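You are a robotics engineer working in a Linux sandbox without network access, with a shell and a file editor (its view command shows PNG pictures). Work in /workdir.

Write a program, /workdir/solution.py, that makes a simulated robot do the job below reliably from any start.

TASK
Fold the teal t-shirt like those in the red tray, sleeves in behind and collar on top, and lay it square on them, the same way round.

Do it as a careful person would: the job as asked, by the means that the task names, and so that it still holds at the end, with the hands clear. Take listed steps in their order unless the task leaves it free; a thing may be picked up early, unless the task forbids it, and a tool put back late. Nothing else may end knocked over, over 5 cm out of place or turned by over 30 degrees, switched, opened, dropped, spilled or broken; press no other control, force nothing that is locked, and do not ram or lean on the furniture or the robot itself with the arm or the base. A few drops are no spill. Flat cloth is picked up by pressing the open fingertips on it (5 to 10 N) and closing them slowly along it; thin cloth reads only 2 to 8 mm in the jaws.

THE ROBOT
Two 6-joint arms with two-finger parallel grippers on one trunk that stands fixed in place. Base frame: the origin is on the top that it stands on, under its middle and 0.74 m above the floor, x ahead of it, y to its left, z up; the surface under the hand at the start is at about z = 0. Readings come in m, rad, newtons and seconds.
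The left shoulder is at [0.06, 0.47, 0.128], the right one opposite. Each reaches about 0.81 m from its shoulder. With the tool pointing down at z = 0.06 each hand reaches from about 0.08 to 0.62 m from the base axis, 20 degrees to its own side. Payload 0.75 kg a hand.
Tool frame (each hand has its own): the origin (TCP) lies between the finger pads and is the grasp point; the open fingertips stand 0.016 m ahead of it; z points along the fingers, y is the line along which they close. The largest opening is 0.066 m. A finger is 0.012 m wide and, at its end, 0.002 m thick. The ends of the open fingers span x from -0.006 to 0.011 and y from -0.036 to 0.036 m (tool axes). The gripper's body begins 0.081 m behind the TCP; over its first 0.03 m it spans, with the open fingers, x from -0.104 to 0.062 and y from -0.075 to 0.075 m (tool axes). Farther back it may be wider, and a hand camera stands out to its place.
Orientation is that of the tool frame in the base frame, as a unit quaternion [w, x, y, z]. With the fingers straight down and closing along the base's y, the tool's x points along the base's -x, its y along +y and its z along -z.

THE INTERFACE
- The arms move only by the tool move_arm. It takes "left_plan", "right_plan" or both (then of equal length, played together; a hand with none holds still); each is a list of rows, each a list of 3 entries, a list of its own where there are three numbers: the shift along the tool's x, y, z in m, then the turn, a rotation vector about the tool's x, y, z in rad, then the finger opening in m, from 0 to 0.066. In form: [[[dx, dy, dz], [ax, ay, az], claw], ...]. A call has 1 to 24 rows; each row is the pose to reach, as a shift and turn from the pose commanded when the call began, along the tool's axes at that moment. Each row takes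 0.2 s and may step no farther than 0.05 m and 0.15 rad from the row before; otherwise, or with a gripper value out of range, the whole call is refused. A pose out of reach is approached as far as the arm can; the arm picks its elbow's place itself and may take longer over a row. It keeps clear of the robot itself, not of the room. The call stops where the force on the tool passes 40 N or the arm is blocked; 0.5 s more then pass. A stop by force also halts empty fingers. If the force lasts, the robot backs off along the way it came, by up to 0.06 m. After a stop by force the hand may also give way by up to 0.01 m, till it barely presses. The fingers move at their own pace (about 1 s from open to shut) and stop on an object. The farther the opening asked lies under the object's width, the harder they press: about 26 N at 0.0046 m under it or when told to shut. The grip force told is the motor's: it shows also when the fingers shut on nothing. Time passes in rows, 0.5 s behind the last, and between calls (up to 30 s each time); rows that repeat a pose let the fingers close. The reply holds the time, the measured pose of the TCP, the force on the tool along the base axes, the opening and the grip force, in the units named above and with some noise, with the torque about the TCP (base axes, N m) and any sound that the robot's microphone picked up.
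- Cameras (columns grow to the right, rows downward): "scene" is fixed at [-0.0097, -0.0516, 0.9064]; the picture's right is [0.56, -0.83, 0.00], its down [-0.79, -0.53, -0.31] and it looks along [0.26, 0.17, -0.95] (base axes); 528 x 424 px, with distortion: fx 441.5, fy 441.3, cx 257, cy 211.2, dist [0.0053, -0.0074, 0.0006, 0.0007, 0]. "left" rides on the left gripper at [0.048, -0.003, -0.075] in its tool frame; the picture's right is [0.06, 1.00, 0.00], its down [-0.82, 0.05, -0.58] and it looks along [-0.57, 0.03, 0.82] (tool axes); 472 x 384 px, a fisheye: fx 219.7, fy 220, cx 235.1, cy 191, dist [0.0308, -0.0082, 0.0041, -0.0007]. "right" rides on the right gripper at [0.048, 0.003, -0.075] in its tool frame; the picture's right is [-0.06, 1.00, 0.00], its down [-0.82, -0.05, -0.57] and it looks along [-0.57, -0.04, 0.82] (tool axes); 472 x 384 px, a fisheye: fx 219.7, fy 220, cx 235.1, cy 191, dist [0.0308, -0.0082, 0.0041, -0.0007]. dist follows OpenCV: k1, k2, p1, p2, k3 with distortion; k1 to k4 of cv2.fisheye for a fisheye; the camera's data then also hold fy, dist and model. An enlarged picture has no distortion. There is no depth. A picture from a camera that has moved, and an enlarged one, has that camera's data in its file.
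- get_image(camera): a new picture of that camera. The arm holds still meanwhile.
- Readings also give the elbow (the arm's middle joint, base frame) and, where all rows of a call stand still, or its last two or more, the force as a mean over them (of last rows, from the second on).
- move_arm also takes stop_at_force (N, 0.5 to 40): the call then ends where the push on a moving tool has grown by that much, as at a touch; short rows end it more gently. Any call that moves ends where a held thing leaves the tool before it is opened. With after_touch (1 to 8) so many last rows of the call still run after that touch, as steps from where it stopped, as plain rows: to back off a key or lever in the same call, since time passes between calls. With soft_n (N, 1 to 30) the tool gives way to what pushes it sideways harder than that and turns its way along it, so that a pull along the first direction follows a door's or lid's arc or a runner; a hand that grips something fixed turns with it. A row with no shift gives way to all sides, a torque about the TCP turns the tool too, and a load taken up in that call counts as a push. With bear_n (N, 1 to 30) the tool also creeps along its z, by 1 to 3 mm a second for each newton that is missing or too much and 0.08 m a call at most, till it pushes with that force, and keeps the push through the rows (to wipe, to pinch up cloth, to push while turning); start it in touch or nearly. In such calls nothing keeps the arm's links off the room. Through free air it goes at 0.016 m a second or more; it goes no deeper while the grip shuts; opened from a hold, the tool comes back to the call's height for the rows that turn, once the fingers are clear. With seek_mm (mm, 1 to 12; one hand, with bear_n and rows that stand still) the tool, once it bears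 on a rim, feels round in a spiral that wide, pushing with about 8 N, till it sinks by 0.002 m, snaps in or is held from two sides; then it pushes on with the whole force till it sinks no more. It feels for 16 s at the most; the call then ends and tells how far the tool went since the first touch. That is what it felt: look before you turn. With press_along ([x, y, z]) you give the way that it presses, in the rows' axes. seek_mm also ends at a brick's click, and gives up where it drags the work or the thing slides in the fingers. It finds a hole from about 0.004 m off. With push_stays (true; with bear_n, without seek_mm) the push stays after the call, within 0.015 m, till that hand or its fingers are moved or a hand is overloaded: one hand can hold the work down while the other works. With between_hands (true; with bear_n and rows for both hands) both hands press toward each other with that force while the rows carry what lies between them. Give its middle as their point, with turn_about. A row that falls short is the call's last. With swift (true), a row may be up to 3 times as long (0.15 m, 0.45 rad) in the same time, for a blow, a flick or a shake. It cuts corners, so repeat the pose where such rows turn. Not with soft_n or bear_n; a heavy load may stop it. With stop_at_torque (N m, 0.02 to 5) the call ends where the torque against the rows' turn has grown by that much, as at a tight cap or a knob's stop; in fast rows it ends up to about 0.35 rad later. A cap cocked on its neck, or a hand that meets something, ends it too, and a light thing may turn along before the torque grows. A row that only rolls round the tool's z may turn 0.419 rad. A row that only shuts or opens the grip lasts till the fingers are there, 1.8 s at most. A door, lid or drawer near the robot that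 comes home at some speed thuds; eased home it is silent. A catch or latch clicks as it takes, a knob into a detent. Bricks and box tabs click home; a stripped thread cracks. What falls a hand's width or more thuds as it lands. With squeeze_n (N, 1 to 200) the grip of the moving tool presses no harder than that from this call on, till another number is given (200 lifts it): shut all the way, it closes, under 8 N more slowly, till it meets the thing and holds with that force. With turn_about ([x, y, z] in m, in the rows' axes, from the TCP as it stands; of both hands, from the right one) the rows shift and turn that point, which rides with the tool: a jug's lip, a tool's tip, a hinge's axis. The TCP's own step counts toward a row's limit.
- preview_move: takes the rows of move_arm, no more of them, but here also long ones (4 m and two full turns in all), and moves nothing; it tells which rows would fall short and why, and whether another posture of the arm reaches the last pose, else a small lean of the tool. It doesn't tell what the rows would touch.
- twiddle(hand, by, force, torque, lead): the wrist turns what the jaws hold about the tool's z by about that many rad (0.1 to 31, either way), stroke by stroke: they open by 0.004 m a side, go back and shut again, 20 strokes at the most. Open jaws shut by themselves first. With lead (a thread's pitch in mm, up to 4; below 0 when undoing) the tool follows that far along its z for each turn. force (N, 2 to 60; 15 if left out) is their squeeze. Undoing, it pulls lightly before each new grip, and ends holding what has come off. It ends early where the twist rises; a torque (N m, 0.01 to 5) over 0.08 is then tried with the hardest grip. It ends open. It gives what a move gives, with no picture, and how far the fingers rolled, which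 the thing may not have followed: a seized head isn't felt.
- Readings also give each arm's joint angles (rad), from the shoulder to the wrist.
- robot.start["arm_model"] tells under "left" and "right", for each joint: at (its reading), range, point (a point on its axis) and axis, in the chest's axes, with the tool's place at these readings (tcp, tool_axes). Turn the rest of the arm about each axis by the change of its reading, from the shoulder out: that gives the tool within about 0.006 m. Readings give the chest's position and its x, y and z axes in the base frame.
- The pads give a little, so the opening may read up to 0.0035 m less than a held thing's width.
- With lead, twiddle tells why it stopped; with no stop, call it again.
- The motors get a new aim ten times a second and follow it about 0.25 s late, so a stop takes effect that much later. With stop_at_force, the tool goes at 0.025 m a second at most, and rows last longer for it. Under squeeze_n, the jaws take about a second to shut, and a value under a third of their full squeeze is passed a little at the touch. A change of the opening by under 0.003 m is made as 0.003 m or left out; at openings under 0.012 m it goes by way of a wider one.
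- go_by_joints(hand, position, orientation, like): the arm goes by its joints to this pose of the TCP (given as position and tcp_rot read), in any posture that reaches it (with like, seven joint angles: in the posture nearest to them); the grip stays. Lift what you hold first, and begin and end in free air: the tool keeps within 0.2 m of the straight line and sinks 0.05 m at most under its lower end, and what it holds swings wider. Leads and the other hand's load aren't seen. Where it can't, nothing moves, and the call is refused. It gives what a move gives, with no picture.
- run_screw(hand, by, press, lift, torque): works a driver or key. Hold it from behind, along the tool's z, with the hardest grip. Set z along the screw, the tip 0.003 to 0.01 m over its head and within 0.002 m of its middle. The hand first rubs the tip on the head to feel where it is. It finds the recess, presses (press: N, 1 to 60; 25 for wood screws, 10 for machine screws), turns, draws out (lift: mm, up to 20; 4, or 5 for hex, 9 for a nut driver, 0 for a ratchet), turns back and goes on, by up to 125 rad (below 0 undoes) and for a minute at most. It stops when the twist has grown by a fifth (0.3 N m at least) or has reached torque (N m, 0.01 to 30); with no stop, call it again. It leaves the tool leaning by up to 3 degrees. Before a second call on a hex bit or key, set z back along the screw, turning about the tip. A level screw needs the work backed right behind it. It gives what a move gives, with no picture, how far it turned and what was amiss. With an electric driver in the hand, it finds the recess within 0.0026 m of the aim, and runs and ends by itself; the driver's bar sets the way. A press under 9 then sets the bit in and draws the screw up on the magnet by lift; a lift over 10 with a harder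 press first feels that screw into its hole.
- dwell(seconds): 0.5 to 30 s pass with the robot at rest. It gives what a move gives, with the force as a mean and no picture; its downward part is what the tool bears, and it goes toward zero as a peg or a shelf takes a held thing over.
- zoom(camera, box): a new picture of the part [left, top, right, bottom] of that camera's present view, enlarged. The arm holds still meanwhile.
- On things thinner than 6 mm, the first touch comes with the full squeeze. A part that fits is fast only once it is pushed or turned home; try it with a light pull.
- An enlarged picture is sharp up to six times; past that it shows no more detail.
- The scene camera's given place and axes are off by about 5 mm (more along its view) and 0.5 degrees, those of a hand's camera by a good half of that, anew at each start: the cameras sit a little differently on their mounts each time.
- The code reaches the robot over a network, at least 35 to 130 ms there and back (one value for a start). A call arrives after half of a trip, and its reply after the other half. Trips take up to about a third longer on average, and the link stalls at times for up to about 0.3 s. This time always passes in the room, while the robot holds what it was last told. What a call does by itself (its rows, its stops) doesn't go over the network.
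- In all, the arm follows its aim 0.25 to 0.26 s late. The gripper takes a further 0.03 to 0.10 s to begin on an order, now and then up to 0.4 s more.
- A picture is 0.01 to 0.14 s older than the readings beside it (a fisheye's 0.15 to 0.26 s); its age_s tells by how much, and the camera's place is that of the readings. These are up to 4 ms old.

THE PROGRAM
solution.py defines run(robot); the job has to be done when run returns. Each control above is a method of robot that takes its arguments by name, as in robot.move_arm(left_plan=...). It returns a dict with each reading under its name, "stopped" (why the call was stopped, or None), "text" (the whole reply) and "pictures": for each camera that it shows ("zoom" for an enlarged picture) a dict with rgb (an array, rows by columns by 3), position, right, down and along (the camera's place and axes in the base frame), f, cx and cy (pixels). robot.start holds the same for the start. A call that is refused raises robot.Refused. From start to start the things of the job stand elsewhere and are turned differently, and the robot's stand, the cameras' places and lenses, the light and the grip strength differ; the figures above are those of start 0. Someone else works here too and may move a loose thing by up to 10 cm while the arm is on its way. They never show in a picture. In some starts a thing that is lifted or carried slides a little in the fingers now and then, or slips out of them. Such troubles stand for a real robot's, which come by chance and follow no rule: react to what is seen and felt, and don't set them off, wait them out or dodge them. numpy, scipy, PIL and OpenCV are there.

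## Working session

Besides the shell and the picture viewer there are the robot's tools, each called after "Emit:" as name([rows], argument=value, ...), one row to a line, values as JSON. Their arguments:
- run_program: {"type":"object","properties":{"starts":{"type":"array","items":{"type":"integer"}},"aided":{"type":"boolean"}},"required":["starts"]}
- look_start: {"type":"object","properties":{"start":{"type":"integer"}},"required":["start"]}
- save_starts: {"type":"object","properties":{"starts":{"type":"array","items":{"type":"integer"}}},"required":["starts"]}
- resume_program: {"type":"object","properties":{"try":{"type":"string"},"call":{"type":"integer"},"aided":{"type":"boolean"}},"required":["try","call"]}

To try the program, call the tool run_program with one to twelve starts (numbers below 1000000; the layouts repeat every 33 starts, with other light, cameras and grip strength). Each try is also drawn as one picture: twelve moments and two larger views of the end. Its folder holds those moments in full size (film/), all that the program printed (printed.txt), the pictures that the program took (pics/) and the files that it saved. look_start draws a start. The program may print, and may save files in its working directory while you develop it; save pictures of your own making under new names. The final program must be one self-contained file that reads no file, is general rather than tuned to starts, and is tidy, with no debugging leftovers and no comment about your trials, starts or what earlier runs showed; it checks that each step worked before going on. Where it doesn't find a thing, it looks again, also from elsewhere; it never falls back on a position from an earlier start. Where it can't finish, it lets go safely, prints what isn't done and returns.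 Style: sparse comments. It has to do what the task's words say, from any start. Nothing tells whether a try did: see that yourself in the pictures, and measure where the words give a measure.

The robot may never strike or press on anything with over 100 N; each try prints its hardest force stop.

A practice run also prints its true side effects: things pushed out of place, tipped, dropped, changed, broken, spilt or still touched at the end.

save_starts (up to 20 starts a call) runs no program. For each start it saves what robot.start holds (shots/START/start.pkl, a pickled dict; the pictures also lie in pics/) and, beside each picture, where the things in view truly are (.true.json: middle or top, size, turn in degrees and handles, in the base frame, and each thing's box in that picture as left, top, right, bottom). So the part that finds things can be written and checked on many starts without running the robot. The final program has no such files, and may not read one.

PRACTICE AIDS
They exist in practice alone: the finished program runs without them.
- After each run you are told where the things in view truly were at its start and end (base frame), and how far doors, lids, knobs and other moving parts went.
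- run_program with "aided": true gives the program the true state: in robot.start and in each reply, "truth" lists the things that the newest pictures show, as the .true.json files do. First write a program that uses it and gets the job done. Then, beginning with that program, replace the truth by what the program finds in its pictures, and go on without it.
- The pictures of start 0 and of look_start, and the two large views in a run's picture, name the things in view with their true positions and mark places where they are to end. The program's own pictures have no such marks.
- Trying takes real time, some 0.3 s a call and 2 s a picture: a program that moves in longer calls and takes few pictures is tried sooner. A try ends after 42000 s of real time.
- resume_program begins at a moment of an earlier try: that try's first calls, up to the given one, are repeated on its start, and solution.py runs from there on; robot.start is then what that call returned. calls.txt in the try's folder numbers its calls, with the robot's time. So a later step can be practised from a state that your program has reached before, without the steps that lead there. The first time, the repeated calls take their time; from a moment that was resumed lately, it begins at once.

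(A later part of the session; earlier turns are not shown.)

Emit:
run_program(starts=[0,7,15,8,31,9,23,28,4,16,20,26], aided=true)

```text
start 0: the program ran to its end; ended at 13 s after 11 calls; force stops 0; side effects: none; picture: runs/005_start0/film.png
truly, at the start (base frame, m): teal t-shirt middle [0.205, 0.037, 0.032], its own corners (two of the hem, then the upper outer ends) [[0.126, 0.032, 0.001], [0.198, 0.041, 0.001], [0.255, -0.061, 0.001], [0.149, 0.114, 0.001]], the middle of its top edge [0.289, 0.015, 0.005], 21% lying open; folded yellow t-shirt middle [0.162, -0.238, 0.035], turned -97.0 degrees; folded white t-shirt middle [0.161, -0.24, 0.014], turned -99.0 degrees; red linen tray middle [0.16, -0.234, 0.007], turned -98.0 degrees
truly, at the end (base frame, m): teal t-shirt middle [0.205, 0.037, 0.032], its own corners (two of the hem, then the upper outer ends) [[0.126, 0.032, 0.001], [0.198, 0.041, 0.001], [0.255, -0.061, 0.001], [0.149, 0.114, 0.001]], the middle of its top edge [0.289, 0.015, 0.005], 21% lying open; folded yellow t-shirt middle [0.162, -0.238, 0.035], turned -97.0 degrees; folded white t-shirt middle [0.161, -0.24, 0.014], turned -99.0 degrees; red linen tray middle [0.16, -0.234, 0.007], turned -98.0 degrees
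t-shirt', 'centre': [0.205, 0.037, 0.032], 'corners': [[0.254, -0.08, 0.008], [0.304, -0.006, 0.002], [0.133, 0.136, 0.003], [0.104, 0.087, 0.004]], 'top_z': 0.111, 'own_corners': [[0.126, 0.032, 0.001], [0.198, 0.041, 0.001], [0.255, -0.061, 0.001], [0.149, 0.114, 0.001]], 'lies_open': 0.21, 'neck': [0.289, 0.015, 0.005]}]
[near] t=8.6 wall=26 stop=None
    right p [0.2459, -0.5206, 0.2937] err [-0.0041 -0.0006 -0.0063] rerr [ 1.3  0.3 -0.2] F [-0.9, 0.0, -2.7] w 0.0659 0.0 q [-0.286, -0.513, 0.0, 1.831, 0.021, 1.836, -0.278]
    left p [0.3579, 0.2717, 0.0501] err [-0.0021  0.0017  0.0001] rerr [0.1 0.1 0.3] F [-2.1, 0.8, 1.4] w 0.04 0.1 q [0.588, -0.023, 0.0, 2.3, -0.002, 0.469, 0.003]
[near2] t=9.4 wall=29 stop=None
    left p [0.361, 0.2686, 0.0319] err [ 0.001  -0.0014  0.0039] rerr [-0.3 -0.3 -0. ] F [1.1, 0.2, 2.3] w 0.04 0.0 q [0.59, 0.033, 0.0, 2.314, -0.002, 0.389, 0.002]
[bear] t=11.3 wall=34 stop=None
    left p [0.3617, 0.2674, 0.0194] err [ 0.0017 -0.0026 -0.0086] rerr [-0.   0.1  0.1] F [-0.9, 1.0, 2.0] w 0.04 0.0 q [0.592, 0.073, 0.0, 2.318, -0.002, 0.353, 0.005]
an force: [-1.75, 1.01, -2.58]
right_wrist_torque: [-0.06, -0.08, -0.01]
right_grip_width: 0.0659
right_grip_force: 0.0
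right_joint angles: [-0.288, -0.511, 0.0, 1.827, 0.023, 1.836, -0.281]
right_elbow: [-0.0311, -0.4431, 0.4189]
left joints allow a turn about the tool's z of: [2.967, -2.967]
chest position: [-0.0003, 0.0001, 0.1277]
chest axes: [[1.0, 0.0, 0.0], [0.0, 1.0, 0.0], [0.0, 0.0, 1.0]]
pic 4 scene (180, 77, 280, 177) (425, 528, 3) wall=35 [{'name': 'teal t-shirt', 'centre': [0.205, 0.037, 0.032], 'corners': [[0.254, -0.08, 0.008], [0.304, -0.006, 0.002], [0.133, 0.136, 0.003], [0.104, 0.087, 0.004]], 'top_z': 0.111, 'own_corners': [[0.126, 0.032, 0.001], [0.198, 0.041, 0.001], [0.255, -0.061, 0.001], [0.149, 0.114, 0.001]], 'lies_open': 0.21, 'neck': [0.289, 0.015, 0.005]}]
pic 5 left None (384, 472, 3) wall=37 [{'name': 'teal t-shirt', 'centre': [0.205, 0.037, 0.032], 'corners': [[0.254, -0.08, 0.008], [0.304, -0.006, 0.002], [0.133, 0.136, 0.003], [0.104, 0.087, 0.004]], 'top_z': 0.111, 'own_corners': [[0.126, 0.032, 0.001], [0.198, 0.041, 0.001], [0.255, -0.061, 0.001], [0.149, 0.114, 0.001]], 'lies_open': 0.21, 'neck': [0.289, 0.015, 0.005]}]
[back 3cm] t=12.6 wall=39 stop=None
    left p [0.3529, 0.2724, 0.0432] err [-0.0071  0.0024  0.0152] rerr [0.1 0.1 0.1] F [3.7, -2.9, -2.7] w 0.04 0.1 q [0.597, -0.019, 0.0, 2.327, -0.01, 0.436, 0.017]
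abs 1798457095.1927953

start 7: the program ran to its end; ended at 12 s after 11 calls; force stops 0; side effects: none; picture: runs/005_start7/film.png
truly, at the start (base frame, m): teal t-shirt middle [0.22, 0.065, 0.032], its own corners (two of the hem, then the upper outer ends) [[0.146, 0.093, 0.001], [0.216, 0.071, 0.001], [0.226, -0.045, 0.001], [0.201, 0.158, 0.001]], the middle of its top edge [0.288, 0.011, 0.005], 21% lying open; folded yellow t-shirt middle [0.189, -0.217, 0.035], turned -77.0 degrees; folded white t-shirt middle [0.188, -0.208, 0.014], turned -79.0 degrees; red linen tray middle [0.186, -0.215, 0.007], turned -78.0 degrees
truly, at the end (base frame, m): teal t-shirt middle [0.22, 0.065, 0.032], its own corners (two of the hem, then the upper outer ends) [[0.146, 0.093, 0.001], [0.216, 0.071, 0.001], [0.226, -0.045, 0.001], [0.201, 0.158, 0.001]], the middle of its top edge [0.288, 0.011, 0.005], 21% lying open; folded yellow t-shirt middle [0.189, -0.217, 0.035], turned -77.0 degrees; folded white t-shirt middle [0.188, -0.208, 0.014], turned -79.0 degrees; red linen tray middle [0.186, -0.215, 0.007], turned -78.0 degrees
-shirt', 'centre': [0.22, 0.065, 0.032], 'corners': [[0.217, -0.062, 0.008], [0.294, -0.015, 0.002], [0.195, 0.185, 0.003], [0.148, 0.152, 0.004]], 'top_z': 0.111, 'own_corners': [[0.146, 0.093, 0.001], [0.216, 0.071, 0.001], [0.226, -0.045, 0.001], [0.201, 0.158, 0.001]], 'lies_open': 0.21, 'neck': [0.288, 0.011, 0.005]}]
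[near] t=7.8 wall=25 stop=None
    right p [0.2439, -0.5216, 0.2937] err [-0.0061 -0.0016 -0.0063] rerr [1.1 0.1 0.1] F [-1.3, 0.3, -3.4] w 0.066 0.1 q [-0.293, -0.52, 0.0, 1.838, 0.021, 1.834, -0.291]
    left p [0.3608, 0.272, 0.0493] err [ 0.0008  0.002  -0.0007] rerr [0.5 0.2 0.2] F [-2.7, 1.9, 0.9] w 0.0401 0.1 q [0.583, -0.012, 0.0, 2.29, -0.003, 0.473, 0.0]
[near2] t=8.6 wall=27 stop=None
    left p [0.3636, 0.2695, 0.0321] err [ 0.0036 -0.0005  0.0041] rerr [-0.1 -0.2  0.1] F [0.3, 0.9, 2.6] w 0.0401 0.0 q [0.583, 0.038, 0.0, 2.306, 0.003, 0.394, -0.007]
[bear] t=10.3 wall=32 stop=None
    left p [0.3648, 0.2685, 0.0196] err [ 0.0048 -0.0015 -0.0084] rerr [0.1 0.2 0.1] F [-1.2, 0.8, 1.8] w 0.0401 0.0 q [0.583, 0.077, 0.0, 2.309, 0.003, 0.358, -0.009]
ght_mean force: [-1.53, 0.75, -2.84]
right_wrist_torque: [-0.03, -0.03, 0.03]
right_grip_width: 0.066
right_grip_force: 0.1
right_joint angles: [-0.293, -0.52, 0.0, 1.836, 0.021, 1.834, -0.291]
right_elbow: [-0.033, -0.442, 0.418]
left joints allow a turn about the tool's z of: [2.967, -2.967]
chest position: [-0.0001, 0.0002, 0.1279]
chest axes: [[1.0, 0.0, 0.0], [0.0, 1.0, 0.0], [0.0, 0.0, 1.0]]
pic 4 scene (250, 92, 350, 192) (425, 528, 3) wall=33 [{'name': 'teal t-shirt', 'centre': [0.22, 0.065, 0.032], 'corners': [[0.217, -0.062, 0.008], [0.294, -0.015, 0.002], [0.195, 0.185, 0.003], [0.148, 0.152, 0.004]], 'top_z': 0.111, 'own_corners': [[0.146, 0.093, 0.001], [0.216, 0.071, 0.001], [0.226, -0.045, 0.001], [0.201, 0.158, 0.001]], 'lies_open': 0.21, 'neck': [0.288, 0.011, 0.005]}]
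pic 5 left None (384, 472, 3) wall=35 [{'name': 'teal t-shirt', 'centre': [0.22, 0.065, 0.032], 'corners': [[0.217, -0.062, 0.008], [0.294, -0.015, 0.002], [0.195, 0.185, 0.003], [0.148, 0.152, 0.004]], 'top_z': 0.111, 'own_corners': [[0.146, 0.093, 0.001], [0.216, 0.071, 0.001], [0.226, -0.045, 0.001], [0.201, 0.158, 0.001]], 'lies_open': 0.21, 'neck': [0.288, 0.011, 0.005]}]
[back 3cm] t=11.7 wall=37 stop=None
    left p [0.3582, 0.2729, 0.0434] err [-0.0018  0.0029  0.0154] rerr [0.1 0.3 0.1] F [2.5, -2.7, -3.3] w 0.0401 0.2 q [0.583, -0.007, 0.0, 2.309, 0.003, 0.445, -0.009]
abs 1798457093.2786987

start 15: the program ran to its end; ended at 12 s after 11 calls; force stops 0; side effects: none; picture: runs/005_start15/film.png
truly, at the start (base frame, m): teal t-shirt middle [0.225, 0.056, 0.032], its own corners (two of the hem, then the upper outer ends) [[0.146, 0.062, 0.001], [0.219, 0.06, 0.001], [0.261, -0.049, 0.001], [0.182, 0.14, 0.001]], the middle of its top edge [0.305, 0.022, 0.005], 21% lying open; folded yellow t-shirt middle [0.185, -0.22, 0.035], turned -78.0 degrees; folded white t-shirt middle [0.184, -0.21, 0.014], turned -80.0 degrees; red linen tray middle [0.182, -0.217, 0.007], turned -79.0 degrees
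truly, at the end (base frame, m): teal t-shirt middle [0.225, 0.056, 0.032], its own corners (two of the hem, then the upper outer ends) [[0.146, 0.062, 0.001], [0.219, 0.06, 0.001], [0.261, -0.049, 0.001], [0.182, 0.14, 0.001]], the middle of its top edge [0.305, 0.022, 0.005], 21% lying open; folded yellow t-shirt middle [0.185, -0.22, 0.035], turned -78.0 degrees; folded white t-shirt middle [0.184, -0.21, 0.014], turned -80.0 degrees; red linen tray middle [0.182, -0.217, 0.007], turned -79.0 degrees
e': 'teal t-shirt', 'centre': [0.225, 0.056, 0.032], 'corners': [[0.256, -0.068, 0.008], [0.317, -0.002, 0.002], [0.169, 0.164, 0.003], [0.132, 0.12, 0.004]], 'top_z': 0.111, 'own_corners': [[0.146, 0.062, 0.001], [0.219, 0.06, 0.001], [0.261, -0.049, 0.001], [0.182, 0.14, 0.001]], 'lies_open': 0.21, 'neck': [0.305, 0.022, 0.005]}]
[near] t=7.5 wall=20 stop=None
    right p [0.2488, -0.5182, 0.2992] err [-0.0012  0.0018 -0.0008] rerr [ 0.  -0.2  0.1] F [-0.8, 1.3, -2.9] w 0.066 0.0 q [-0.251, -0.511, 0.0, 1.812, 0.0, 1.838, -0.253]
    left p [0.3595, 0.2695, 0.0496] err [-0.0005 -0.0005 -0.0004] rerr [0.  0.5 0.4] F [-3.1, 2.0, 1.5] w 0.04 0.0 q [0.59, -0.014, 0.0, 2.29, -0.002, 0.473, 0.01]
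[near2] t=8.4 wall=22 stop=None
    left p [0.3625, 0.2671, 0.0328] err [ 0.0025 -0.0029  0.0048] rerr [-0.2 -0.3  0.1] F [0.8, -0.1, 2.1] w 0.04 0.1 q [0.592, 0.037, 0.0, 2.307, -0.005, 0.393, 0.01]
[bear] t=10.2 wall=26 stop=None
    left p [0.3635, 0.2663, 0.0208] err [ 0.0035 -0.0037 -0.0072] rerr [-0.1 -0.1  0.1] F [-2.2, 2.3, 4.5] w 0.04 0.1 q [0.592, 0.075, 0.0, 2.309, -0.005, 0.358, 0.01]
ht_mean force: [-1.88, 0.63, -2.31]
right_wrist_torque: [-0.04, -0.04, -0.06]
right_grip_width: 0.066
right_grip_force: 0.1
right_joint angles: [-0.251, -0.511, 0.0, 1.81, 0.002, 1.838, -0.253]
right_elbow: [-0.0322, -0.4461, 0.4191]
left joints allow a turn about the tool's z of: [2.967, -2.967]
chest position: [0.0001, -0.0, 0.1279]
chest axes: [[1.0, 0.0, 0.0], [0.0, 1.0, 0.0], [0.0, 0.0, 1.0]]
pic 4 scene (41, 71, 141, 171) (425, 528, 3) wall=27 [{'name': 'teal t-shirt', 'centre': [0.225, 0.056, 0.032], 'corners': [[0.256, -0.068, 0.008], [0.317, -0.002, 0.002], [0.169, 0.164, 0.003], [0.132, 0.12, 0.004]], 'top_z': 0.111, 'own_corners': [[0.146, 0.062, 0.001], [0.219, 0.06, 0.001], [0.261, -0.049, 0.001], [0.182, 0.14, 0.001]], 'lies_open': 0.21, 'neck': [0.305, 0.022, 0.005]}]
pic 5 left None (384, 472, 3) wall=29 [{'name': 'teal t-shirt', 'centre': [0.225, 0.056, 0.032], 'corners': [[0.256, -0.068, 0.008], [0.317, -0.002, 0.002], [0.169, 0.164, 0.003], [0.132, 0.12, 0.004]], 'top_z': 0.111, 'own_corners': [[0.146, 0.062, 0.001], [0.219, 0.06, 0.001], [0.261, -0.049, 0.001], [0.182, 0.14, 0.001]], 'lies_open': 0.21, 'neck': [0.305, 0.022, 0.005]}]
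[back 3cm] t=11.5 wall=31 stop=None
    left p [0.3554, 0.2722, 0.0435] err [-0.0046  0.0022  0.0155] rerr [0.1 0.2 0.1] F [3.5, -3.0, -2.3] w 0.04 0.0 q [0.592, -0.012, 0.0, 2.316, -0.005, 0.442, 0.01]
abs 1798457122.7604272

start 8: the program ran to its end; ended at 11 s after 11 calls; force stops 0; side effects: none; picture: runs/005_start8/film.png
truly, at the start (base frame, m): teal t-shirt middle [0.415, 0.014, 0.032], its own corners (two of the hem, then the upper outer ends) [[0.486, 0.05, 0.001], [0.423, 0.014, 0.001], [0.331, 0.085, 0.001], [0.496, -0.035, 0.001]], the middle of its top edge [0.329, 0.002, 0.005], 20% lying open; folded yellow t-shirt middle [0.41, 0.31, 0.035], turned 93.0 degrees; folded white t-shirt middle [0.41, 0.305, 0.014], turned 91.0 degrees; red linen tray middle [0.413, 0.307, 0.007], turned 92.0 degrees
truly, at the end (base frame, m): teal t-shirt middle [0.415, 0.014, 0.032], its own corners (two of the hem, then the upper outer ends) [[0.486, 0.05, 0.001], [0.423, 0.014, 0.001], [0.331, 0.085, 0.001], [0.496, -0.035, 0.001]], the middle of its top edge [0.329, 0.002, 0.005], 20% lying open; folded yellow t-shirt middle [0.41, 0.31, 0.035], turned 93.0 degrees; folded white t-shirt middle [0.41, 0.305, 0.014], turned 91.0 degrees; red linen tray middle [0.413, 0.307, 0.007], turned 92.0 degrees
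'centre': [0.415, 0.014, 0.032], 'corners': [[0.324, 0.104, 0.008], [0.306, 0.015, 0.002], [0.519, -0.049, 0.003], [0.528, 0.008, 0.004]], 'top_z': 0.111, 'own_corners': [[0.486, 0.05, 0.001], [0.423, 0.014, 0.001], [0.331, 0.085, 0.001], [0.496, -0.035, 0.001]], 'lies_open': 0.2, 'neck': [0.329, 0.002, 0.005]}]
[near] t=7.3 wall=19 stop=None
    left p [0.2539, 0.5214, 0.2983] err [ 0.0039  0.0014 -0.0017] rerr [-0.8  0.   0. ] F [3.1, 0.9, 2.4] w 0.0659 0.0 q [-0.272, -0.489, 0.0, 1.799, 0.014, 1.836, -0.269]
    right p [0.3575, -0.2681, 0.052] err [-0.0025  0.0019  0.002 ] rerr [ 0.3 -0.   0. ] F [-1.0, -1.4, 1.1] w 0.0401 0.0 q [0.593, -0.024, 0.0, 2.297, 0.007, 0.466, 0.002]
[near2] t=8.0 wall=21 stop=None
    right p [0.3587, -0.2668, 0.0324] err [-0.0013  0.0032  0.0044] rerr [ 0.7 -0.3  0.2] F [1.2, -0.3, 2.2] w 0.0401 0.0 q [0.595, 0.028, 0.0, 2.321, 0.014, 0.38, -0.009]
[bear] t=9.8 wall=25 stop=None
    right p [0.3599, -0.2658, 0.0214] err [-0.0001  0.0042 -0.0066] rerr [ 0.5 -0.1  0.2] F [-3.9, -2.0, 6.3] w 0.0401 0.1 q [0.595, 0.065, 0.0, 2.323, 0.014, 0.351, -0.009]
ce: [-0.82, -0.26, 2.91]
right_wrist_torque: [-0.24, 0.13, -0.11]
right_grip_width: 0.0401
right_grip_force: 0.1
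right_joint angles: [0.595, 0.065, 0.0, 2.323, 0.014, 0.351, -0.009]
right_elbow: [0.1251, -0.426, 0.4239]
right joints allow a turn about the tool's z of: [2.967, -2.967]
chest position: [0.0001, -0.0, 0.128]
chest axes: [[1.0, 0.0, 0.0001], [0.0, 1.0, -0.0001], [-0.0001, 0.0001, 1.0]]
pic 4 scene (4, 182, 104, 282) (425, 528, 3) wall=26 [{'name': 'teal t-shirt', 'centre': [0.415, 0.014, 0.032], 'corners': [[0.324, 0.104, 0.008], [0.306, 0.015, 0.002], [0.519, -0.049, 0.003], [0.528, 0.008, 0.004]], 'top_z': 0.111, 'own_corners': [[0.486, 0.05, 0.001], [0.423, 0.014, 0.001], [0.331, 0.085, 0.001], [0.496, -0.035, 0.001]], 'lies_open': 0.2, 'neck': [0.329, 0.002, 0.005]}]
pic 5 right None (384, 472, 3) wall=27 [{'name': 'teal t-shirt', 'centre': [0.415, 0.014, 0.032], 'corners': [[0.324, 0.104, 0.008], [0.306, 0.015, 0.002], [0.519, -0.049, 0.003], [0.528, 0.008, 0.004]], 'top_z': 0.111, 'own_corners': [[0.486, 0.05, 0.001], [0.423, 0.014, 0.001], [0.331, 0.085, 0.001], [0.496, -0.035, 0.001]], 'lies_open': 0.2, 'neck': [0.329, 0.002, 0.005]}]
[back 3cm] t=10.8 wall=29 stop=None
    right p [0.352, -0.2718, 0.0436] err [-0.008  -0.0018  0.0156] rerr [0.3 0.1 0.3] F [2.6, 2.3, -2.7] w 0.0401 0.0 q [0.593, -0.023, 0.0, 2.33, 0.014, 0.433, -0.012]
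abs 1798457123.3115733

start 31: the program ran to its end; ended at 11 s after 11 calls; force stops 0; side effects: none; picture: runs/005_start31/film.png
truly, at the start (base frame, m): teal t-shirt middle [0.434, -0.06, 0.032], its own corners (two of the hem, then the upper outer ends) [[0.513, -0.053, 0.001], [0.441, -0.064, 0.001], [0.381, 0.036, 0.001], [0.492, -0.135, 0.001]], the middle of its top edge [0.35, -0.041, 0.005], 21% lying open; folded yellow t-shirt middle [0.408, 0.333, 0.035], turned 104.0 degrees; folded white t-shirt middle [0.409, 0.324, 0.014], turned 101.0 degrees; red linen tray middle [0.411, 0.331, 0.007], turned 102.0 degrees
truly, at the end (base frame, m): teal t-shirt middle [0.434, -0.06, 0.032], its own corners (two of the hem, then the upper outer ends) [[0.513, -0.053, 0.001], [0.441, -0.064, 0.001], [0.381, 0.036, 0.001], [0.492, -0.135, 0.001]], the middle of its top edge [0.35, -0.041, 0.005], 21% lying open; folded yellow t-shirt middle [0.408, 0.333, 0.035], turned 104.0 degrees; folded white t-shirt middle [0.409, 0.324, 0.014], turned 101.0 degrees; red linen tray middle [0.411, 0.331, 0.007], turned 102.0 degrees
rt', 'centre': [0.434, -0.06, 0.032], 'corners': [[0.382, 0.056, 0.008], [0.334, -0.02, 0.002], [0.509, -0.157, 0.003], [0.537, -0.108, 0.004]], 'top_z': 0.111, 'own_corners': [[0.513, -0.053, 0.001], [0.441, -0.064, 0.001], [0.381, 0.036, 0.001], [0.492, -0.135, 0.001]], 'lies_open': 0.21, 'neck': [0.35, -0.041, 0.005]}]
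[near] t=7.3 wall=23 stop=None
    left p [0.2527, 0.5222, 0.2969] err [ 0.0027  0.0022 -0.0031] rerr [-1. -0. -0.] F [3.5, 1.7, 1.6] w 0.066 0.0 q [-0.283, -0.492, 0.0, 1.808, 0.017, 1.833, -0.279]
    right p [0.3572, -0.27, 0.0522] err [-0.0028  0.      0.0022] rerr [ 0.6  0.2 -0.4] F [-2.0, -0.5, 0.2] w 0.04 0.0 q [0.59, -0.028, 0.0, 2.3, 0.012, 0.469, -0.002]
[near2] t=8.1 wall=25 stop=None
    right p [0.362, -0.2673, 0.0326] err [0.002  0.0027 0.0046] rerr [ 0.7 -0.4 -0.4] F [-0.1, 0.3, 3.3] w 0.04 0.0 q [0.59, 0.035, 0.0, 2.313, 0.009, 0.384, 0.0]
[bear] t=9.9 wall=30 stop=None
    right p [0.3638, -0.2659, 0.0206] err [ 0.0038  0.0041 -0.0074] rerr [ 0.5 -0.1 -0.3] F [0.3, -0.6, 2.2] w 0.04 0.1 q [0.59, 0.075, 0.0, 2.313, 0.012, 0.347, -0.005]
2.2]
right_mean force: [-0.11, 0.08, 2.04]
right_wrist_torque: [-0.06, 0.04, 0.05]
right_grip_width: 0.04
right_grip_force: 0.1
right_joint angles: [0.59, 0.075, 0.0, 2.313, 0.012, 0.347, -0.005]
right_elbow: [0.128, -0.4251, 0.4231]
right joints allow a turn about the tool's z of: [2.967, -2.967]
chest position: [0.0, -0.0002, 0.128]
chest axes: [[1.0, 0.0, 0.0], [0.0, 1.0, 0.0], [0.0, 0.0, 1.0]]
pic 4 scene (33, 333, 133, 424) (425, 528, 3) wall=31 [{'name': 'teal t-shirt', 'centre': [0.434, -0.06, 0.032], 'corners': [[0.382, 0.056, 0.008], [0.334, -0.02, 0.002], [0.509, -0.157, 0.003], [0.537, -0.108, 0.004]], 'top_z': 0.111, 'own_corners': [[0.513, -0.053, 0.001], [0.441, -0.064, 0.001], [0.381, 0.036, 0.001], [0.492, -0.135, 0.001]], 'lies_open': 0.21, 'neck': [0.35, -0.041, 0.005]}]
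pic 5 right None (384, 472, 3) wall=33 [{'name': 'teal t-shirt', 'centre': [0.434, -0.06, 0.032], 'corners': [[0.382, 0.056, 0.008], [0.334, -0.02, 0.002], [0.509, -0.157, 0.003], [0.537, -0.108, 0.004]], 'top_z': 0.111, 'own_corners': [[0.513, -0.053, 0.001], [0.441, -0.064, 0.001], [0.381, 0.036, 0.001], [0.492, -0.135, 0.001]], 'lies_open': 0.21, 'neck': [0.35, -0.041, 0.005]}]
[back 3cm] t=11.1 wall=35 stop=None
    right p [0.3543, -0.2716, 0.0436] err [-0.0057 -0.0016  0.0156] rerr [ 0.3  0.4 -0.2] F [3.1, 2.4, -2.2] w 0.04 0.1 q [0.59, -0.016, 0.0, 2.321, 0.014, 0.438, -0.005]
abs 1798457091.844511

start 9: the program ran to its end; ended at 11 s after 11 calls; force stops 0; side effects: none; picture: runs/005_start9/film.png
truly, at the start (base frame, m): teal t-shirt middle [0.257, -0.011, 0.032], its own corners (two of the hem, then the upper outer ends) [[0.336, -0.006, 0.001], [0.264, -0.015, 0.001], [0.206, 0.086, 0.001], [0.313, -0.087, 0.001]], the middle of its top edge [0.173, 0.01, 0.005], 20% lying open; folded yellow t-shirt middle [0.355, 0.313, 0.035], turned 94.0 degrees; folded white t-shirt middle [0.355, 0.308, 0.014], turned 91.0 degrees; red linen tray middle [0.358, 0.31, 0.007], turned 93.0 degrees
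truly, at the end (base frame, m): teal t-shirt middle [0.257, -0.011, 0.032], its own corners (two of the hem, then the upper outer ends) [[0.336, -0.006, 0.001], [0.264, -0.015, 0.001], [0.206, 0.086, 0.001], [0.313, -0.087, 0.001]], the middle of its top edge [0.173, 0.01, 0.005], 20% lying open; folded yellow t-shirt middle [0.355, 0.313, 0.035], turned 94.0 degrees; folded white t-shirt middle [0.355, 0.308, 0.014], turned 91.0 degrees; red linen tray middle [0.358, 0.31, 0.007], turned 93.0 degrees
hirt', 'centre': [0.257, -0.011, 0.032], 'corners': [[0.207, 0.106, 0.008], [0.157, 0.031, 0.002], [0.33, -0.11, 0.003], [0.359, -0.061, 0.004]], 'top_z': 0.111, 'own_corners': [[0.336, -0.006, 0.001], [0.264, -0.015, 0.001], [0.206, 0.086, 0.001], [0.313, -0.087, 0.001]], 'lies_open': 0.2, 'neck': [0.173, 0.01, 0.005]}]
[near] t=7.3 wall=20 stop=None
    left p [0.2499, 0.5211, 0.2984] err [-0.0001  0.0011 -0.0016] rerr [-0.7 -0.2  0. ] F [1.4, 0.5, 2.1] w 0.066 0.1 q [-0.274, -0.503, 0.0, 1.808, 0.012, 1.838, -0.272]
    right p [0.3568, -0.272, 0.0516] err [-0.0032 -0.002   0.0016] rerr [ 0.1  0.5 -0.4] F [-2.2, -0.8, 1.0] w 0.04 0.0 q [0.586, -0.028, 0.0, 2.302, 0.007, 0.475, 0.0]
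[near2] t=8.1 wall=22 stop=None
    right p [0.3616, -0.2682, 0.0331] err [0.0016 0.0018 0.0051] rerr [ 0.6 -0.4 -0. ] F [0.7, 0.6, 2.4] w 0.04 0.0 q [0.588, 0.03, 0.0, 2.314, 0.009, 0.386, -0.007]
[bear] t=9.9 wall=26 stop=None
    right p [0.3628, -0.2667, 0.0218] err [ 0.0028  0.0033 -0.0062] rerr [ 0.5 -0.2  0.1] F [-2.9, -0.8, 4.8] w 0.04 0.0 q [0.588, 0.068, 0.0, 2.316, 0.012, 0.353, -0.012]
8]
right_mean force: [-0.6, -0.42, 2.46]
right_wrist_torque: [-0.05, 0.19, 0.09]
right_grip_width: 0.04
right_grip_force: 0.0
right_joint angles: [0.588, 0.068, 0.0, 2.316, 0.012, 0.353, -0.012]
right_elbow: [0.1259, -0.426, 0.4229]
right joints allow a turn about the tool's z of: [2.967, -2.967]
chest position: [-0.0, -0.0002, 0.128]
chest axes: [[1.0, 0.0, 0.0], [0.0, 1.0, 0.0], [0.0, 0.0, 1.0]]
pic 4 scene (201, 50, 301, 150) (425, 528, 3) wall=27 [{'name': 'teal t-shirt', 'centre': [0.257, -0.011, 0.032], 'corners': [[0.207, 0.106, 0.008], [0.157, 0.031, 0.002], [0.33, -0.11, 0.003], [0.359, -0.061, 0.004]], 'top_z': 0.111, 'own_corners': [[0.336, -0.006, 0.001], [0.264, -0.015, 0.001], [0.206, 0.086, 0.001], [0.313, -0.087, 0.001]], 'lies_open': 0.2, 'neck': [0.173, 0.01, 0.005]}]
pic 5 right None (384, 472, 3) wall=29 [{'name': 'teal t-shirt', 'centre': [0.257, -0.011, 0.032], 'corners': [[0.207, 0.106, 0.008], [0.157, 0.031, 0.002], [0.33, -0.11, 0.003], [0.359, -0.061, 0.004]], 'top_z': 0.111, 'own_corners': [[0.336, -0.006, 0.001], [0.264, -0.015, 0.001], [0.206, 0.086, 0.001], [0.313, -0.087, 0.001]], 'lies_open': 0.2, 'neck': [0.173, 0.01, 0.005]}]
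[back 3cm] t=11.0 wall=31 stop=None
    right p [0.3544, -0.2723, 0.0442] err [-0.0056 -0.0023  0.0162] rerr [0.1 0.2 0.1] F [3.7, 2.3, -2.9] w 0.04 0.1 q [0.588, -0.017, 0.0, 2.323, 0.01, 0.438, -0.012]
abs 1798457120.6424408

start 23: the program ran to its end; ended at 10 s after 11 calls; force stops 0; side effects: none; picture: runs/005_start23/film.png
truly, at the start (base frame, m): teal t-shirt middle [0.351, 0.033, 0.032], its own corners (two of the hem, then the upper outer ends) [[0.429, 0.014, 0.001], [0.357, 0.027, 0.001], [0.333, 0.142, 0.001], [0.382, -0.057, 0.001]], the middle of its top edge [0.278, 0.079, 0.005], 21% lying open; folded yellow t-shirt middle [0.337, 0.394, 0.035], turned 110.0 degrees; folded white t-shirt middle [0.339, 0.389, 0.014], turned 108.0 degrees; red linen tray middle [0.341, 0.392, 0.007], turned 109.0 degrees
truly, at the end (base frame, m): teal t-shirt middle [0.351, 0.033, 0.032], its own corners (two of the hem, then the upper outer ends) [[0.429, 0.014, 0.001], [0.357, 0.027, 0.001], [0.333, 0.142, 0.001], [0.382, -0.057, 0.001]], the middle of its top edge [0.278, 0.079, 0.005], 21% lying open; folded yellow t-shirt middle [0.337, 0.394, 0.035], turned 110.0 degrees; folded white t-shirt middle [0.339, 0.389, 0.014], turned 108.0 degrees; red linen tray middle [0.341, 0.392, 0.007], turned 109.0 degrees
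rt', 'centre': [0.351, 0.033, 0.032], 'corners': [[0.34, 0.16, 0.008], [0.269, 0.104, 0.002], [0.391, -0.083, 0.004], [0.433, -0.045, 0.004]], 'top_z': 0.111, 'own_corners': [[0.429, 0.014, 0.001], [0.357, 0.027, 0.001], [0.333, 0.142, 0.001], [0.382, -0.057, 0.001]], 'lies_open': 0.21, 'neck': [0.278, 0.079, 0.005]}]
[near] t=6.9 wall=23 stop=None
    left p [0.2519, 0.5211, 0.2993] err [ 0.0019  0.0011 -0.0007] rerr [-0.3  0.   0.1] F [2.9, 1.5, 3.1] w 0.0659 0.1 q [-0.267, -0.496, 0.0, 1.801, 0.007, 1.84, -0.264]
    right p [0.3569, -0.2703, 0.0519] err [-0.0031 -0.0003  0.0019] rerr [ 0.6  0.6 -0.3] F [-1.5, -1.6, 0.7] w 0.04 0.1 q [0.585, -0.028, 0.0, 2.299, 0.026, 0.473, -0.016]
[near2] t=7.6 wall=26 stop=None
    right p [0.3613, -0.2674, 0.0329] err [0.0013 0.0026 0.0049] rerr [ 1.  -0.  -0.3] F [0.4, 1.0, 3.1] w 0.04 0.1 q [0.586, 0.031, 0.0, 2.313, 0.03, 0.387, -0.019]
[bear] t=9.4 wall=30 stop=None
    right p [0.3627, -0.2665, 0.0213] err [ 0.0027  0.0035 -0.0067] rerr [ 0.7  0.2 -0.3] F [-1.0, -0.8, 2.3] w 0.04 0.1 q [0.586, 0.072, 0.0, 2.314, 0.03, 0.356, -0.021]
]
right_mean force: [-0.28, -0.43, 1.79]
right_wrist_torque: [-0.05, 0.12, 0.01]
right_grip_width: 0.04
right_grip_force: 0.1
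right_joint angles: [0.586, 0.072, 0.0, 2.314, 0.03, 0.356, -0.021]
right_elbow: [0.127, -0.425, 0.4229]
right joints allow a turn about the tool's z of: [2.967, -2.967]
chest position: [0.0002, 0.0001, 0.1279]
chest axes: [[1.0, 0.0, 0.0], [0.0, 1.0, 0.0], [0.0, 0.0, 1.0]]
pic 4 scene (298, 58, 398, 158) (425, 528, 3) wall=32 [{'name': 'teal t-shirt', 'centre': [0.351, 0.033, 0.032], 'corners': [[0.34, 0.16, 0.008], [0.269, 0.104, 0.002], [0.391, -0.083, 0.004], [0.433, -0.045, 0.004]], 'top_z': 0.111, 'own_corners': [[0.429, 0.014, 0.001], [0.357, 0.027, 0.001], [0.333, 0.142, 0.001], [0.382, -0.057, 0.001]], 'lies_open': 0.21, 'neck': [0.278, 0.079, 0.005]}]
pic 5 right None (384, 472, 3) wall=33 [{'name': 'teal t-shirt', 'centre': [0.351, 0.033, 0.032], 'corners': [[0.34, 0.16, 0.008], [0.269, 0.104, 0.002], [0.391, -0.083, 0.004], [0.433, -0.045, 0.004]], 'top_z': 0.111, 'own_corners': [[0.429, 0.014, 0.001], [0.357, 0.027, 0.001], [0.333, 0.142, 0.001], [0.382, -0.057, 0.001]], 'lies_open': 0.21, 'neck': [0.278, 0.079, 0.005]}]
[back 3cm] t=10.5 wall=36 stop=None
    right p [0.3551, -0.2721, 0.0439] err [-0.0049 -0.0021  0.0159] rerr [ 0.5  0.6 -0.2] F [4.5, 2.4, -1.1] w 0.04 0.1 q [0.585, -0.014, 0.0, 2.32, 0.026, 0.44, -0.017]
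abs 1798457091.5796273

start 28: the program ran to its end; ended at 11 s after 11 calls; force stops 0; side effects: none; picture: runs/005_start28/film.png
truly, at the start (base frame, m): teal t-shirt middle [0.324, 0.049, 0.032], its own corners (two of the hem, then the upper outer ends) [[0.398, 0.077, 0.001], [0.331, 0.048, 0.001], [0.248, 0.129, 0.001], [0.399, -0.008, 0.001]], the middle of its top edge [0.237, 0.046, 0.005], 21% lying open; folded yellow t-shirt middle [0.425, 0.376, 0.035], turned 67.0 degrees; folded white t-shirt middle [0.427, 0.367, 0.014], turned 65.0 degrees; red linen tray middle [0.426, 0.372, 0.007], turned 66.0 degrees
truly, at the end (base frame, m): teal t-shirt middle [0.324, 0.049, 0.032], its own corners (two of the hem, then the upper outer ends) [[0.398, 0.077, 0.001], [0.331, 0.048, 0.001], [0.248, 0.129, 0.001], [0.399, -0.008, 0.001]], the middle of its top edge [0.237, 0.046, 0.005], 21% lying open; folded yellow t-shirt middle [0.425, 0.376, 0.035], turned 67.0 degrees; folded white t-shirt middle [0.427, 0.367, 0.014], turned 65.0 degrees; red linen tray middle [0.426, 0.372, 0.007], turned 66.0 degrees
: 'teal t-shirt', 'centre': [0.324, 0.049, 0.032], 'corners': [[0.244, 0.148, 0.008], [0.216, 0.062, 0.002], [0.421, -0.025, 0.004], [0.435, 0.03, 0.004]], 'top_z': 0.111, 'own_corners': [[0.398, 0.077, 0.001], [0.331, 0.048, 0.001], [0.248, 0.129, 0.001], [0.399, -0.008, 0.001]], 'lies_open': 0.21, 'neck': [0.237, 0.046, 0.005]}]
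[near] t=7.3 wall=20 stop=None
    left p [0.253, 0.5214, 0.2993] err [ 0.003   0.0014 -0.0007] rerr [-0.7  0.1  0.2] F [2.6, 2.7, 2.4] w 0.0661 0.0 q [-0.272, -0.49, 0.0, 1.798, 0.01, 1.84, -0.265]
    right p [0.3566, -0.271, 0.0533] err [-0.0034 -0.001   0.0033] rerr [ 0.2  0.2 -0.3] F [-2.6, -1.7, 0.9] w 0.04 0.1 q [0.59, -0.033, 0.0, 2.3, 0.003, 0.476, 0.005]
[near2] t=8.1 wall=22 stop=None
    right p [0.3619, -0.2678, 0.0352] err [0.0019 0.0022 0.0072] rerr [ 0.6 -0.5 -0.4] F [1.3, 0.3, 2.7] w 0.04 0.1 q [0.59, 0.026, 0.0, 2.313, 0.002, 0.391, 0.007]
[bear] t=9.8 wall=26 stop=None
    right p [0.3637, -0.2661, 0.0233] err [ 0.0037  0.0039 -0.0047] rerr [ 0.6 -0.3 -0.4] F [0.4, -0.8, 1.3] w 0.04 0.1 q [0.592, 0.066, 0.0, 2.313, 0.0, 0.354, 0.01]
.3]
right_mean force: [0.16, -0.25, 2.37]
right_wrist_torque: [-0.09, 0.16, -0.03]
right_grip_width: 0.04
right_grip_force: 0.1
right_joint angles: [0.592, 0.066, 0.0, 2.313, 0.0, 0.354, 0.01]
right_elbow: [0.126, -0.4261, 0.4232]
right joints allow a turn about the tool's z of: [2.967, -2.967]
chest position: [0.0001, 0.0001, 0.1279]
chest axes: [[1.0, 0.0, 0.0], [0.0, 1.0, 0.0], [0.0, 0.0, 1.0]]
pic 4 scene (460, 172, 528, 272) (425, 528, 3) wall=27 [{'name': 'teal t-shirt', 'centre': [0.324, 0.049, 0.032], 'corners': [[0.244, 0.148, 0.008], [0.216, 0.062, 0.002], [0.421, -0.025, 0.004], [0.435, 0.03, 0.004]], 'top_z': 0.111, 'own_corners': [[0.398, 0.077, 0.001], [0.331, 0.048, 0.001], [0.248, 0.129, 0.001], [0.399, -0.008, 0.001]], 'lies_open': 0.21, 'neck': [0.237, 0.046, 0.005]}]
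pic 5 right None (384, 472, 3) wall=29 [{'name': 'teal t-shirt', 'centre': [0.324, 0.049, 0.032], 'corners': [[0.244, 0.148, 0.008], [0.216, 0.062, 0.002], [0.421, -0.025, 0.004], [0.435, 0.03, 0.004]], 'top_z': 0.111, 'own_corners': [[0.398, 0.077, 0.001], [0.331, 0.048, 0.001], [0.248, 0.129, 0.001], [0.399, -0.008, 0.001]], 'lies_open': 0.21, 'neck': [0.237, 0.046, 0.005]}]
[back 3cm] t=11.0 wall=31 stop=None
    right p [0.355, -0.272, 0.0457] err [-0.005  -0.002   0.0177] rerr [ 0.2 -0.  -0.3] F [3.6, 2.4, -2.7] w 0.04 0.0 q [0.592, -0.023, 0.0, 2.321, -0.002, 0.442, 0.01]
abs 1798457123.6721988

start 4: the program ran to its end; ended at 12 s after 11 calls; force stops 0; side effects: none; picture: runs/005_start4/film.png
truly, at the start (base frame, m): teal t-shirt middle [0.323, -0.081, 0.032], its own corners (two of the hem, then the upper outer ends) [[0.397, -0.051, 0.001], [0.331, -0.082, 0.001], [0.245, -0.003, 0.001], [0.4, -0.136, 0.001]], the middle of its top edge [0.236, -0.086, 0.005], 20% lying open; folded yellow t-shirt middle [0.39, 0.221, 0.035], turned 94.0 degrees; folded white t-shirt middle [0.39, 0.216, 0.014], turned 91.0 degrees; red linen tray middle [0.393, 0.218, 0.007], turned 93.0 degrees
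truly, at the end (base frame, m): teal t-shirt middle [0.323, -0.081, 0.032], its own corners (two of the hem, then the upper outer ends) [[0.397, -0.051, 0.001], [0.331, -0.082, 0.001], [0.245, -0.003, 0.001], [0.4, -0.136, 0.001]], the middle of its top edge [0.236, -0.086, 0.005], 20% lying open; folded yellow t-shirt middle [0.39, 0.221, 0.035], turned 94.0 degrees; folded white t-shirt middle [0.39, 0.216, 0.014], turned 91.0 degrees
3, -0.081, 0.032], 'corners': [[0.24, 0.016, 0.008], [0.215, -0.071, 0.002], [0.422, -0.152, 0.004], [0.435, -0.097, 0.004]], 'top_z': 0.111, 'own_corners': [[0.397, -0.051, 0.001], [0.331, -0.082, 0.001], [0.245, -0.003, 0.001], [0.4, -0.136, 0.001]], 'lies_open': 0.2, 'neck': [0.236, -0.086, 0.005]}]
[near] t=7.9 wall=24 stop=None
    left p [0.2499, 0.5221, 0.2996] err [-0.0001  0.0021 -0.0004] rerr [-0.9 -0.3 -0.1] F [2.9, 0.6, 2.3] w 0.066 0.1 q [-0.284, -0.503, 0.0, 1.805, 0.016, 1.84, -0.283]
    right p [0.3579, -0.2708, 0.0531] err [-0.0021 -0.0008  0.0031] rerr [-0.   0.  -0.1] F [-1.2, -1.4, 0.9] w 0.0399 0.1 q [0.592, -0.03, 0.0, 2.299, -0.007, 0.475, 0.009]
[near2] t=8.7 wall=26 stop=None
    right p [0.3612, -0.269, 0.0334] err [0.0012 0.001  0.0054] rerr [ 0.1 -0.6 -0.1] F [-0.5, 0.1, 2.5] w 0.0399 0.0 q [0.592, 0.028, 0.0, 2.316, -0.01, 0.387, 0.012]
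[bear] t=10.5 wall=30 stop=None
    right p [0.3631, -0.2676, 0.0211] err [ 0.0031  0.0024 -0.0069] rerr [-0.1 -0.2 -0.2] F [-1.4, 0.0, 2.1] w 0.0399 0.0 q [0.592, 0.07, 0.0, 2.318, -0.012, 0.353, 0.016]
2.1]
right_mean force: [-0.21, -0.48, 1.93]
right_wrist_torque: [-0.03, 0.13, -0.02]
right_grip_width: 0.0399
right_grip_force: 0.0
right_joint angles: [0.592, 0.07, 0.0, 2.318, -0.012, 0.353, 0.016]
right_elbow: [0.127, -0.4251, 0.4231]
right joints allow a turn about the tool's z of: [2.967, -2.967]
chest position: [0.0, 0.0, 0.128]
chest axes: [[1.0, 0.0, 0.0], [0.0, 1.0, 0.0], [0.0, 0.0, 1.0]]
pic 4 scene (326, 162, 426, 262) (425, 528, 3) wall=32 [{'name': 'teal t-shirt', 'centre': [0.323, -0.081, 0.032], 'corners': [[0.24, 0.016, 0.008], [0.215, -0.071, 0.002], [0.422, -0.152, 0.004], [0.435, -0.097, 0.004]], 'top_z': 0.111, 'own_corners': [[0.397, -0.051, 0.001], [0.331, -0.082, 0.001], [0.245, -0.003, 0.001], [0.4, -0.136, 0.001]], 'lies_open': 0.2, 'neck': [0.236, -0.086, 0.005]}]
pic 5 right None (384, 472, 3) wall=33 [{'name': 'teal t-shirt', 'centre': [0.323, -0.081, 0.032], 'corners': [[0.24, 0.016, 0.008], [0.215, -0.071, 0.002], [0.422, -0.152, 0.004], [0.435, -0.097, 0.004]], 'top_z': 0.111, 'own_corners': [[0.397, -0.051, 0.001], [0.331, -0.082, 0.001], [0.245, -0.003, 0.001], [0.4, -0.136, 0.001]], 'lies_open': 0.2, 'neck': [0.236, -0.086, 0.005]}]
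[back 3cm] t=11.7 wall=36 stop=None
    right p [0.3541, -0.2738, 0.0446] err [-0.0059 -0.0038  0.0166] rerr [-0.2 -0.  -0.2] F [3.8, 1.8, -2.5] w 0.0399 0.0 q [0.592, -0.021, 0.0, 2.325, -0.014, 0.44, 0.017]
abs 1798457093.2984297

start 16: the program ran to its end; ended at 12 s after 11 calls; force stops 0; side effects: none; picture: runs/005_start16/film.png
truly, at the start (base frame, m): teal t-shirt middle [0.374, -0.125, 0.032], its own corners (two of the hem, then the upper outer ends) [[0.452, -0.11, 0.001], [0.381, -0.127, 0.001], [0.313, -0.033, 0.001], [0.438, -0.194, 0.001]], the middle of its top edge [0.288, -0.113, 0.005], 20% lying open; folded yellow t-shirt middle [0.392, 0.202, 0.035], turned 89.0 degrees; folded white t-shirt middle [0.393, 0.201, 0.014], turned 86.0 degrees; red linen tray middle [0.394, 0.199, 0.007], turned 87.0 degrees
truly, at the end (base frame, m): teal t-shirt middle [0.374, -0.125, 0.032], its own corners (two of the hem, then the upper outer ends) [[0.452, -0.11, 0.001], [0.381, -0.127, 0.001], [0.313, -0.033, 0.001], [0.438, -0.194, 0.001]], the middle of its top edge [0.288, -0.113, 0.005], 20% lying open; folded yellow t-shirt middle [0.392, 0.202, 0.035], turned 89.0 degrees
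[0.374, -0.125, 0.032], 'corners': [[0.312, -0.014, 0.008], [0.27, -0.094, 0.002], [0.457, -0.214, 0.003], [0.481, -0.162, 0.004]], 'top_z': 0.111, 'own_corners': [[0.452, -0.11, 0.001], [0.381, -0.127, 0.001], [0.313, -0.033, 0.001], [0.438, -0.194, 0.001]], 'lies_open': 0.2, 'neck': [0.288, -0.113, 0.005]}]
[near] t=7.8 wall=21 stop=None
    left p [0.2518, 0.52, 0.2985] err [ 0.0018  0.     -0.0015] rerr [-1.3 -0.3  0. ] F [2.4, 1.2, 2.6] w 0.0659 0.1 q [-0.276, -0.499, 0.0, 1.806, 0.021, 1.836, -0.271]
    right p [0.3563, -0.2696, 0.0518] err [-0.0037  0.0004  0.0018] rerr [ 0.3  0.4 -0.2] F [-2.8, -1.7, 1.3] w 0.04 0.0 q [0.593, -0.028, 0.0, 2.3, 0.007, 0.473, 0.003]
[near2] t=8.6 wall=23 stop=None
    right p [0.3605, -0.2667, 0.0326] err [0.0005 0.0033 0.0046] rerr [ 0.6 -0.4  0.1] F [0.3, -0.3, 2.8] w 0.04 0.0 q [0.593, 0.031, 0.0, 2.316, 0.009, 0.384, -0.003]
[bear] t=10.4 wall=27 stop=None
    right p [0.3621, -0.2657, 0.0204] err [ 0.0021  0.0043 -0.0076] rerr [ 0.4 -0.1  0.1] F [-1.6, -0.7, 1.9] w 0.04 0.1 q [0.593, 0.072, 0.0, 2.318, 0.01, 0.347, -0.007]
.9]
right_mean force: [-0.17, 0.1, 1.9]
right_wrist_torque: [-0.07, 0.09, 0.0]
right_grip_width: 0.04
right_grip_force: 0.1
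right_joint angles: [0.593, 0.072, 0.0, 2.318, 0.01, 0.347, -0.007]
right_elbow: [0.127, -0.4251, 0.4229]
right joints allow a turn about the tool's z of: [2.967, -2.967]
chest position: [-0.0001, 0.0001, 0.1279]
chest axes: [[1.0, 0.0, 0.0], [0.0, 1.0, 0.0], [0.0, 0.0, 1.0]]
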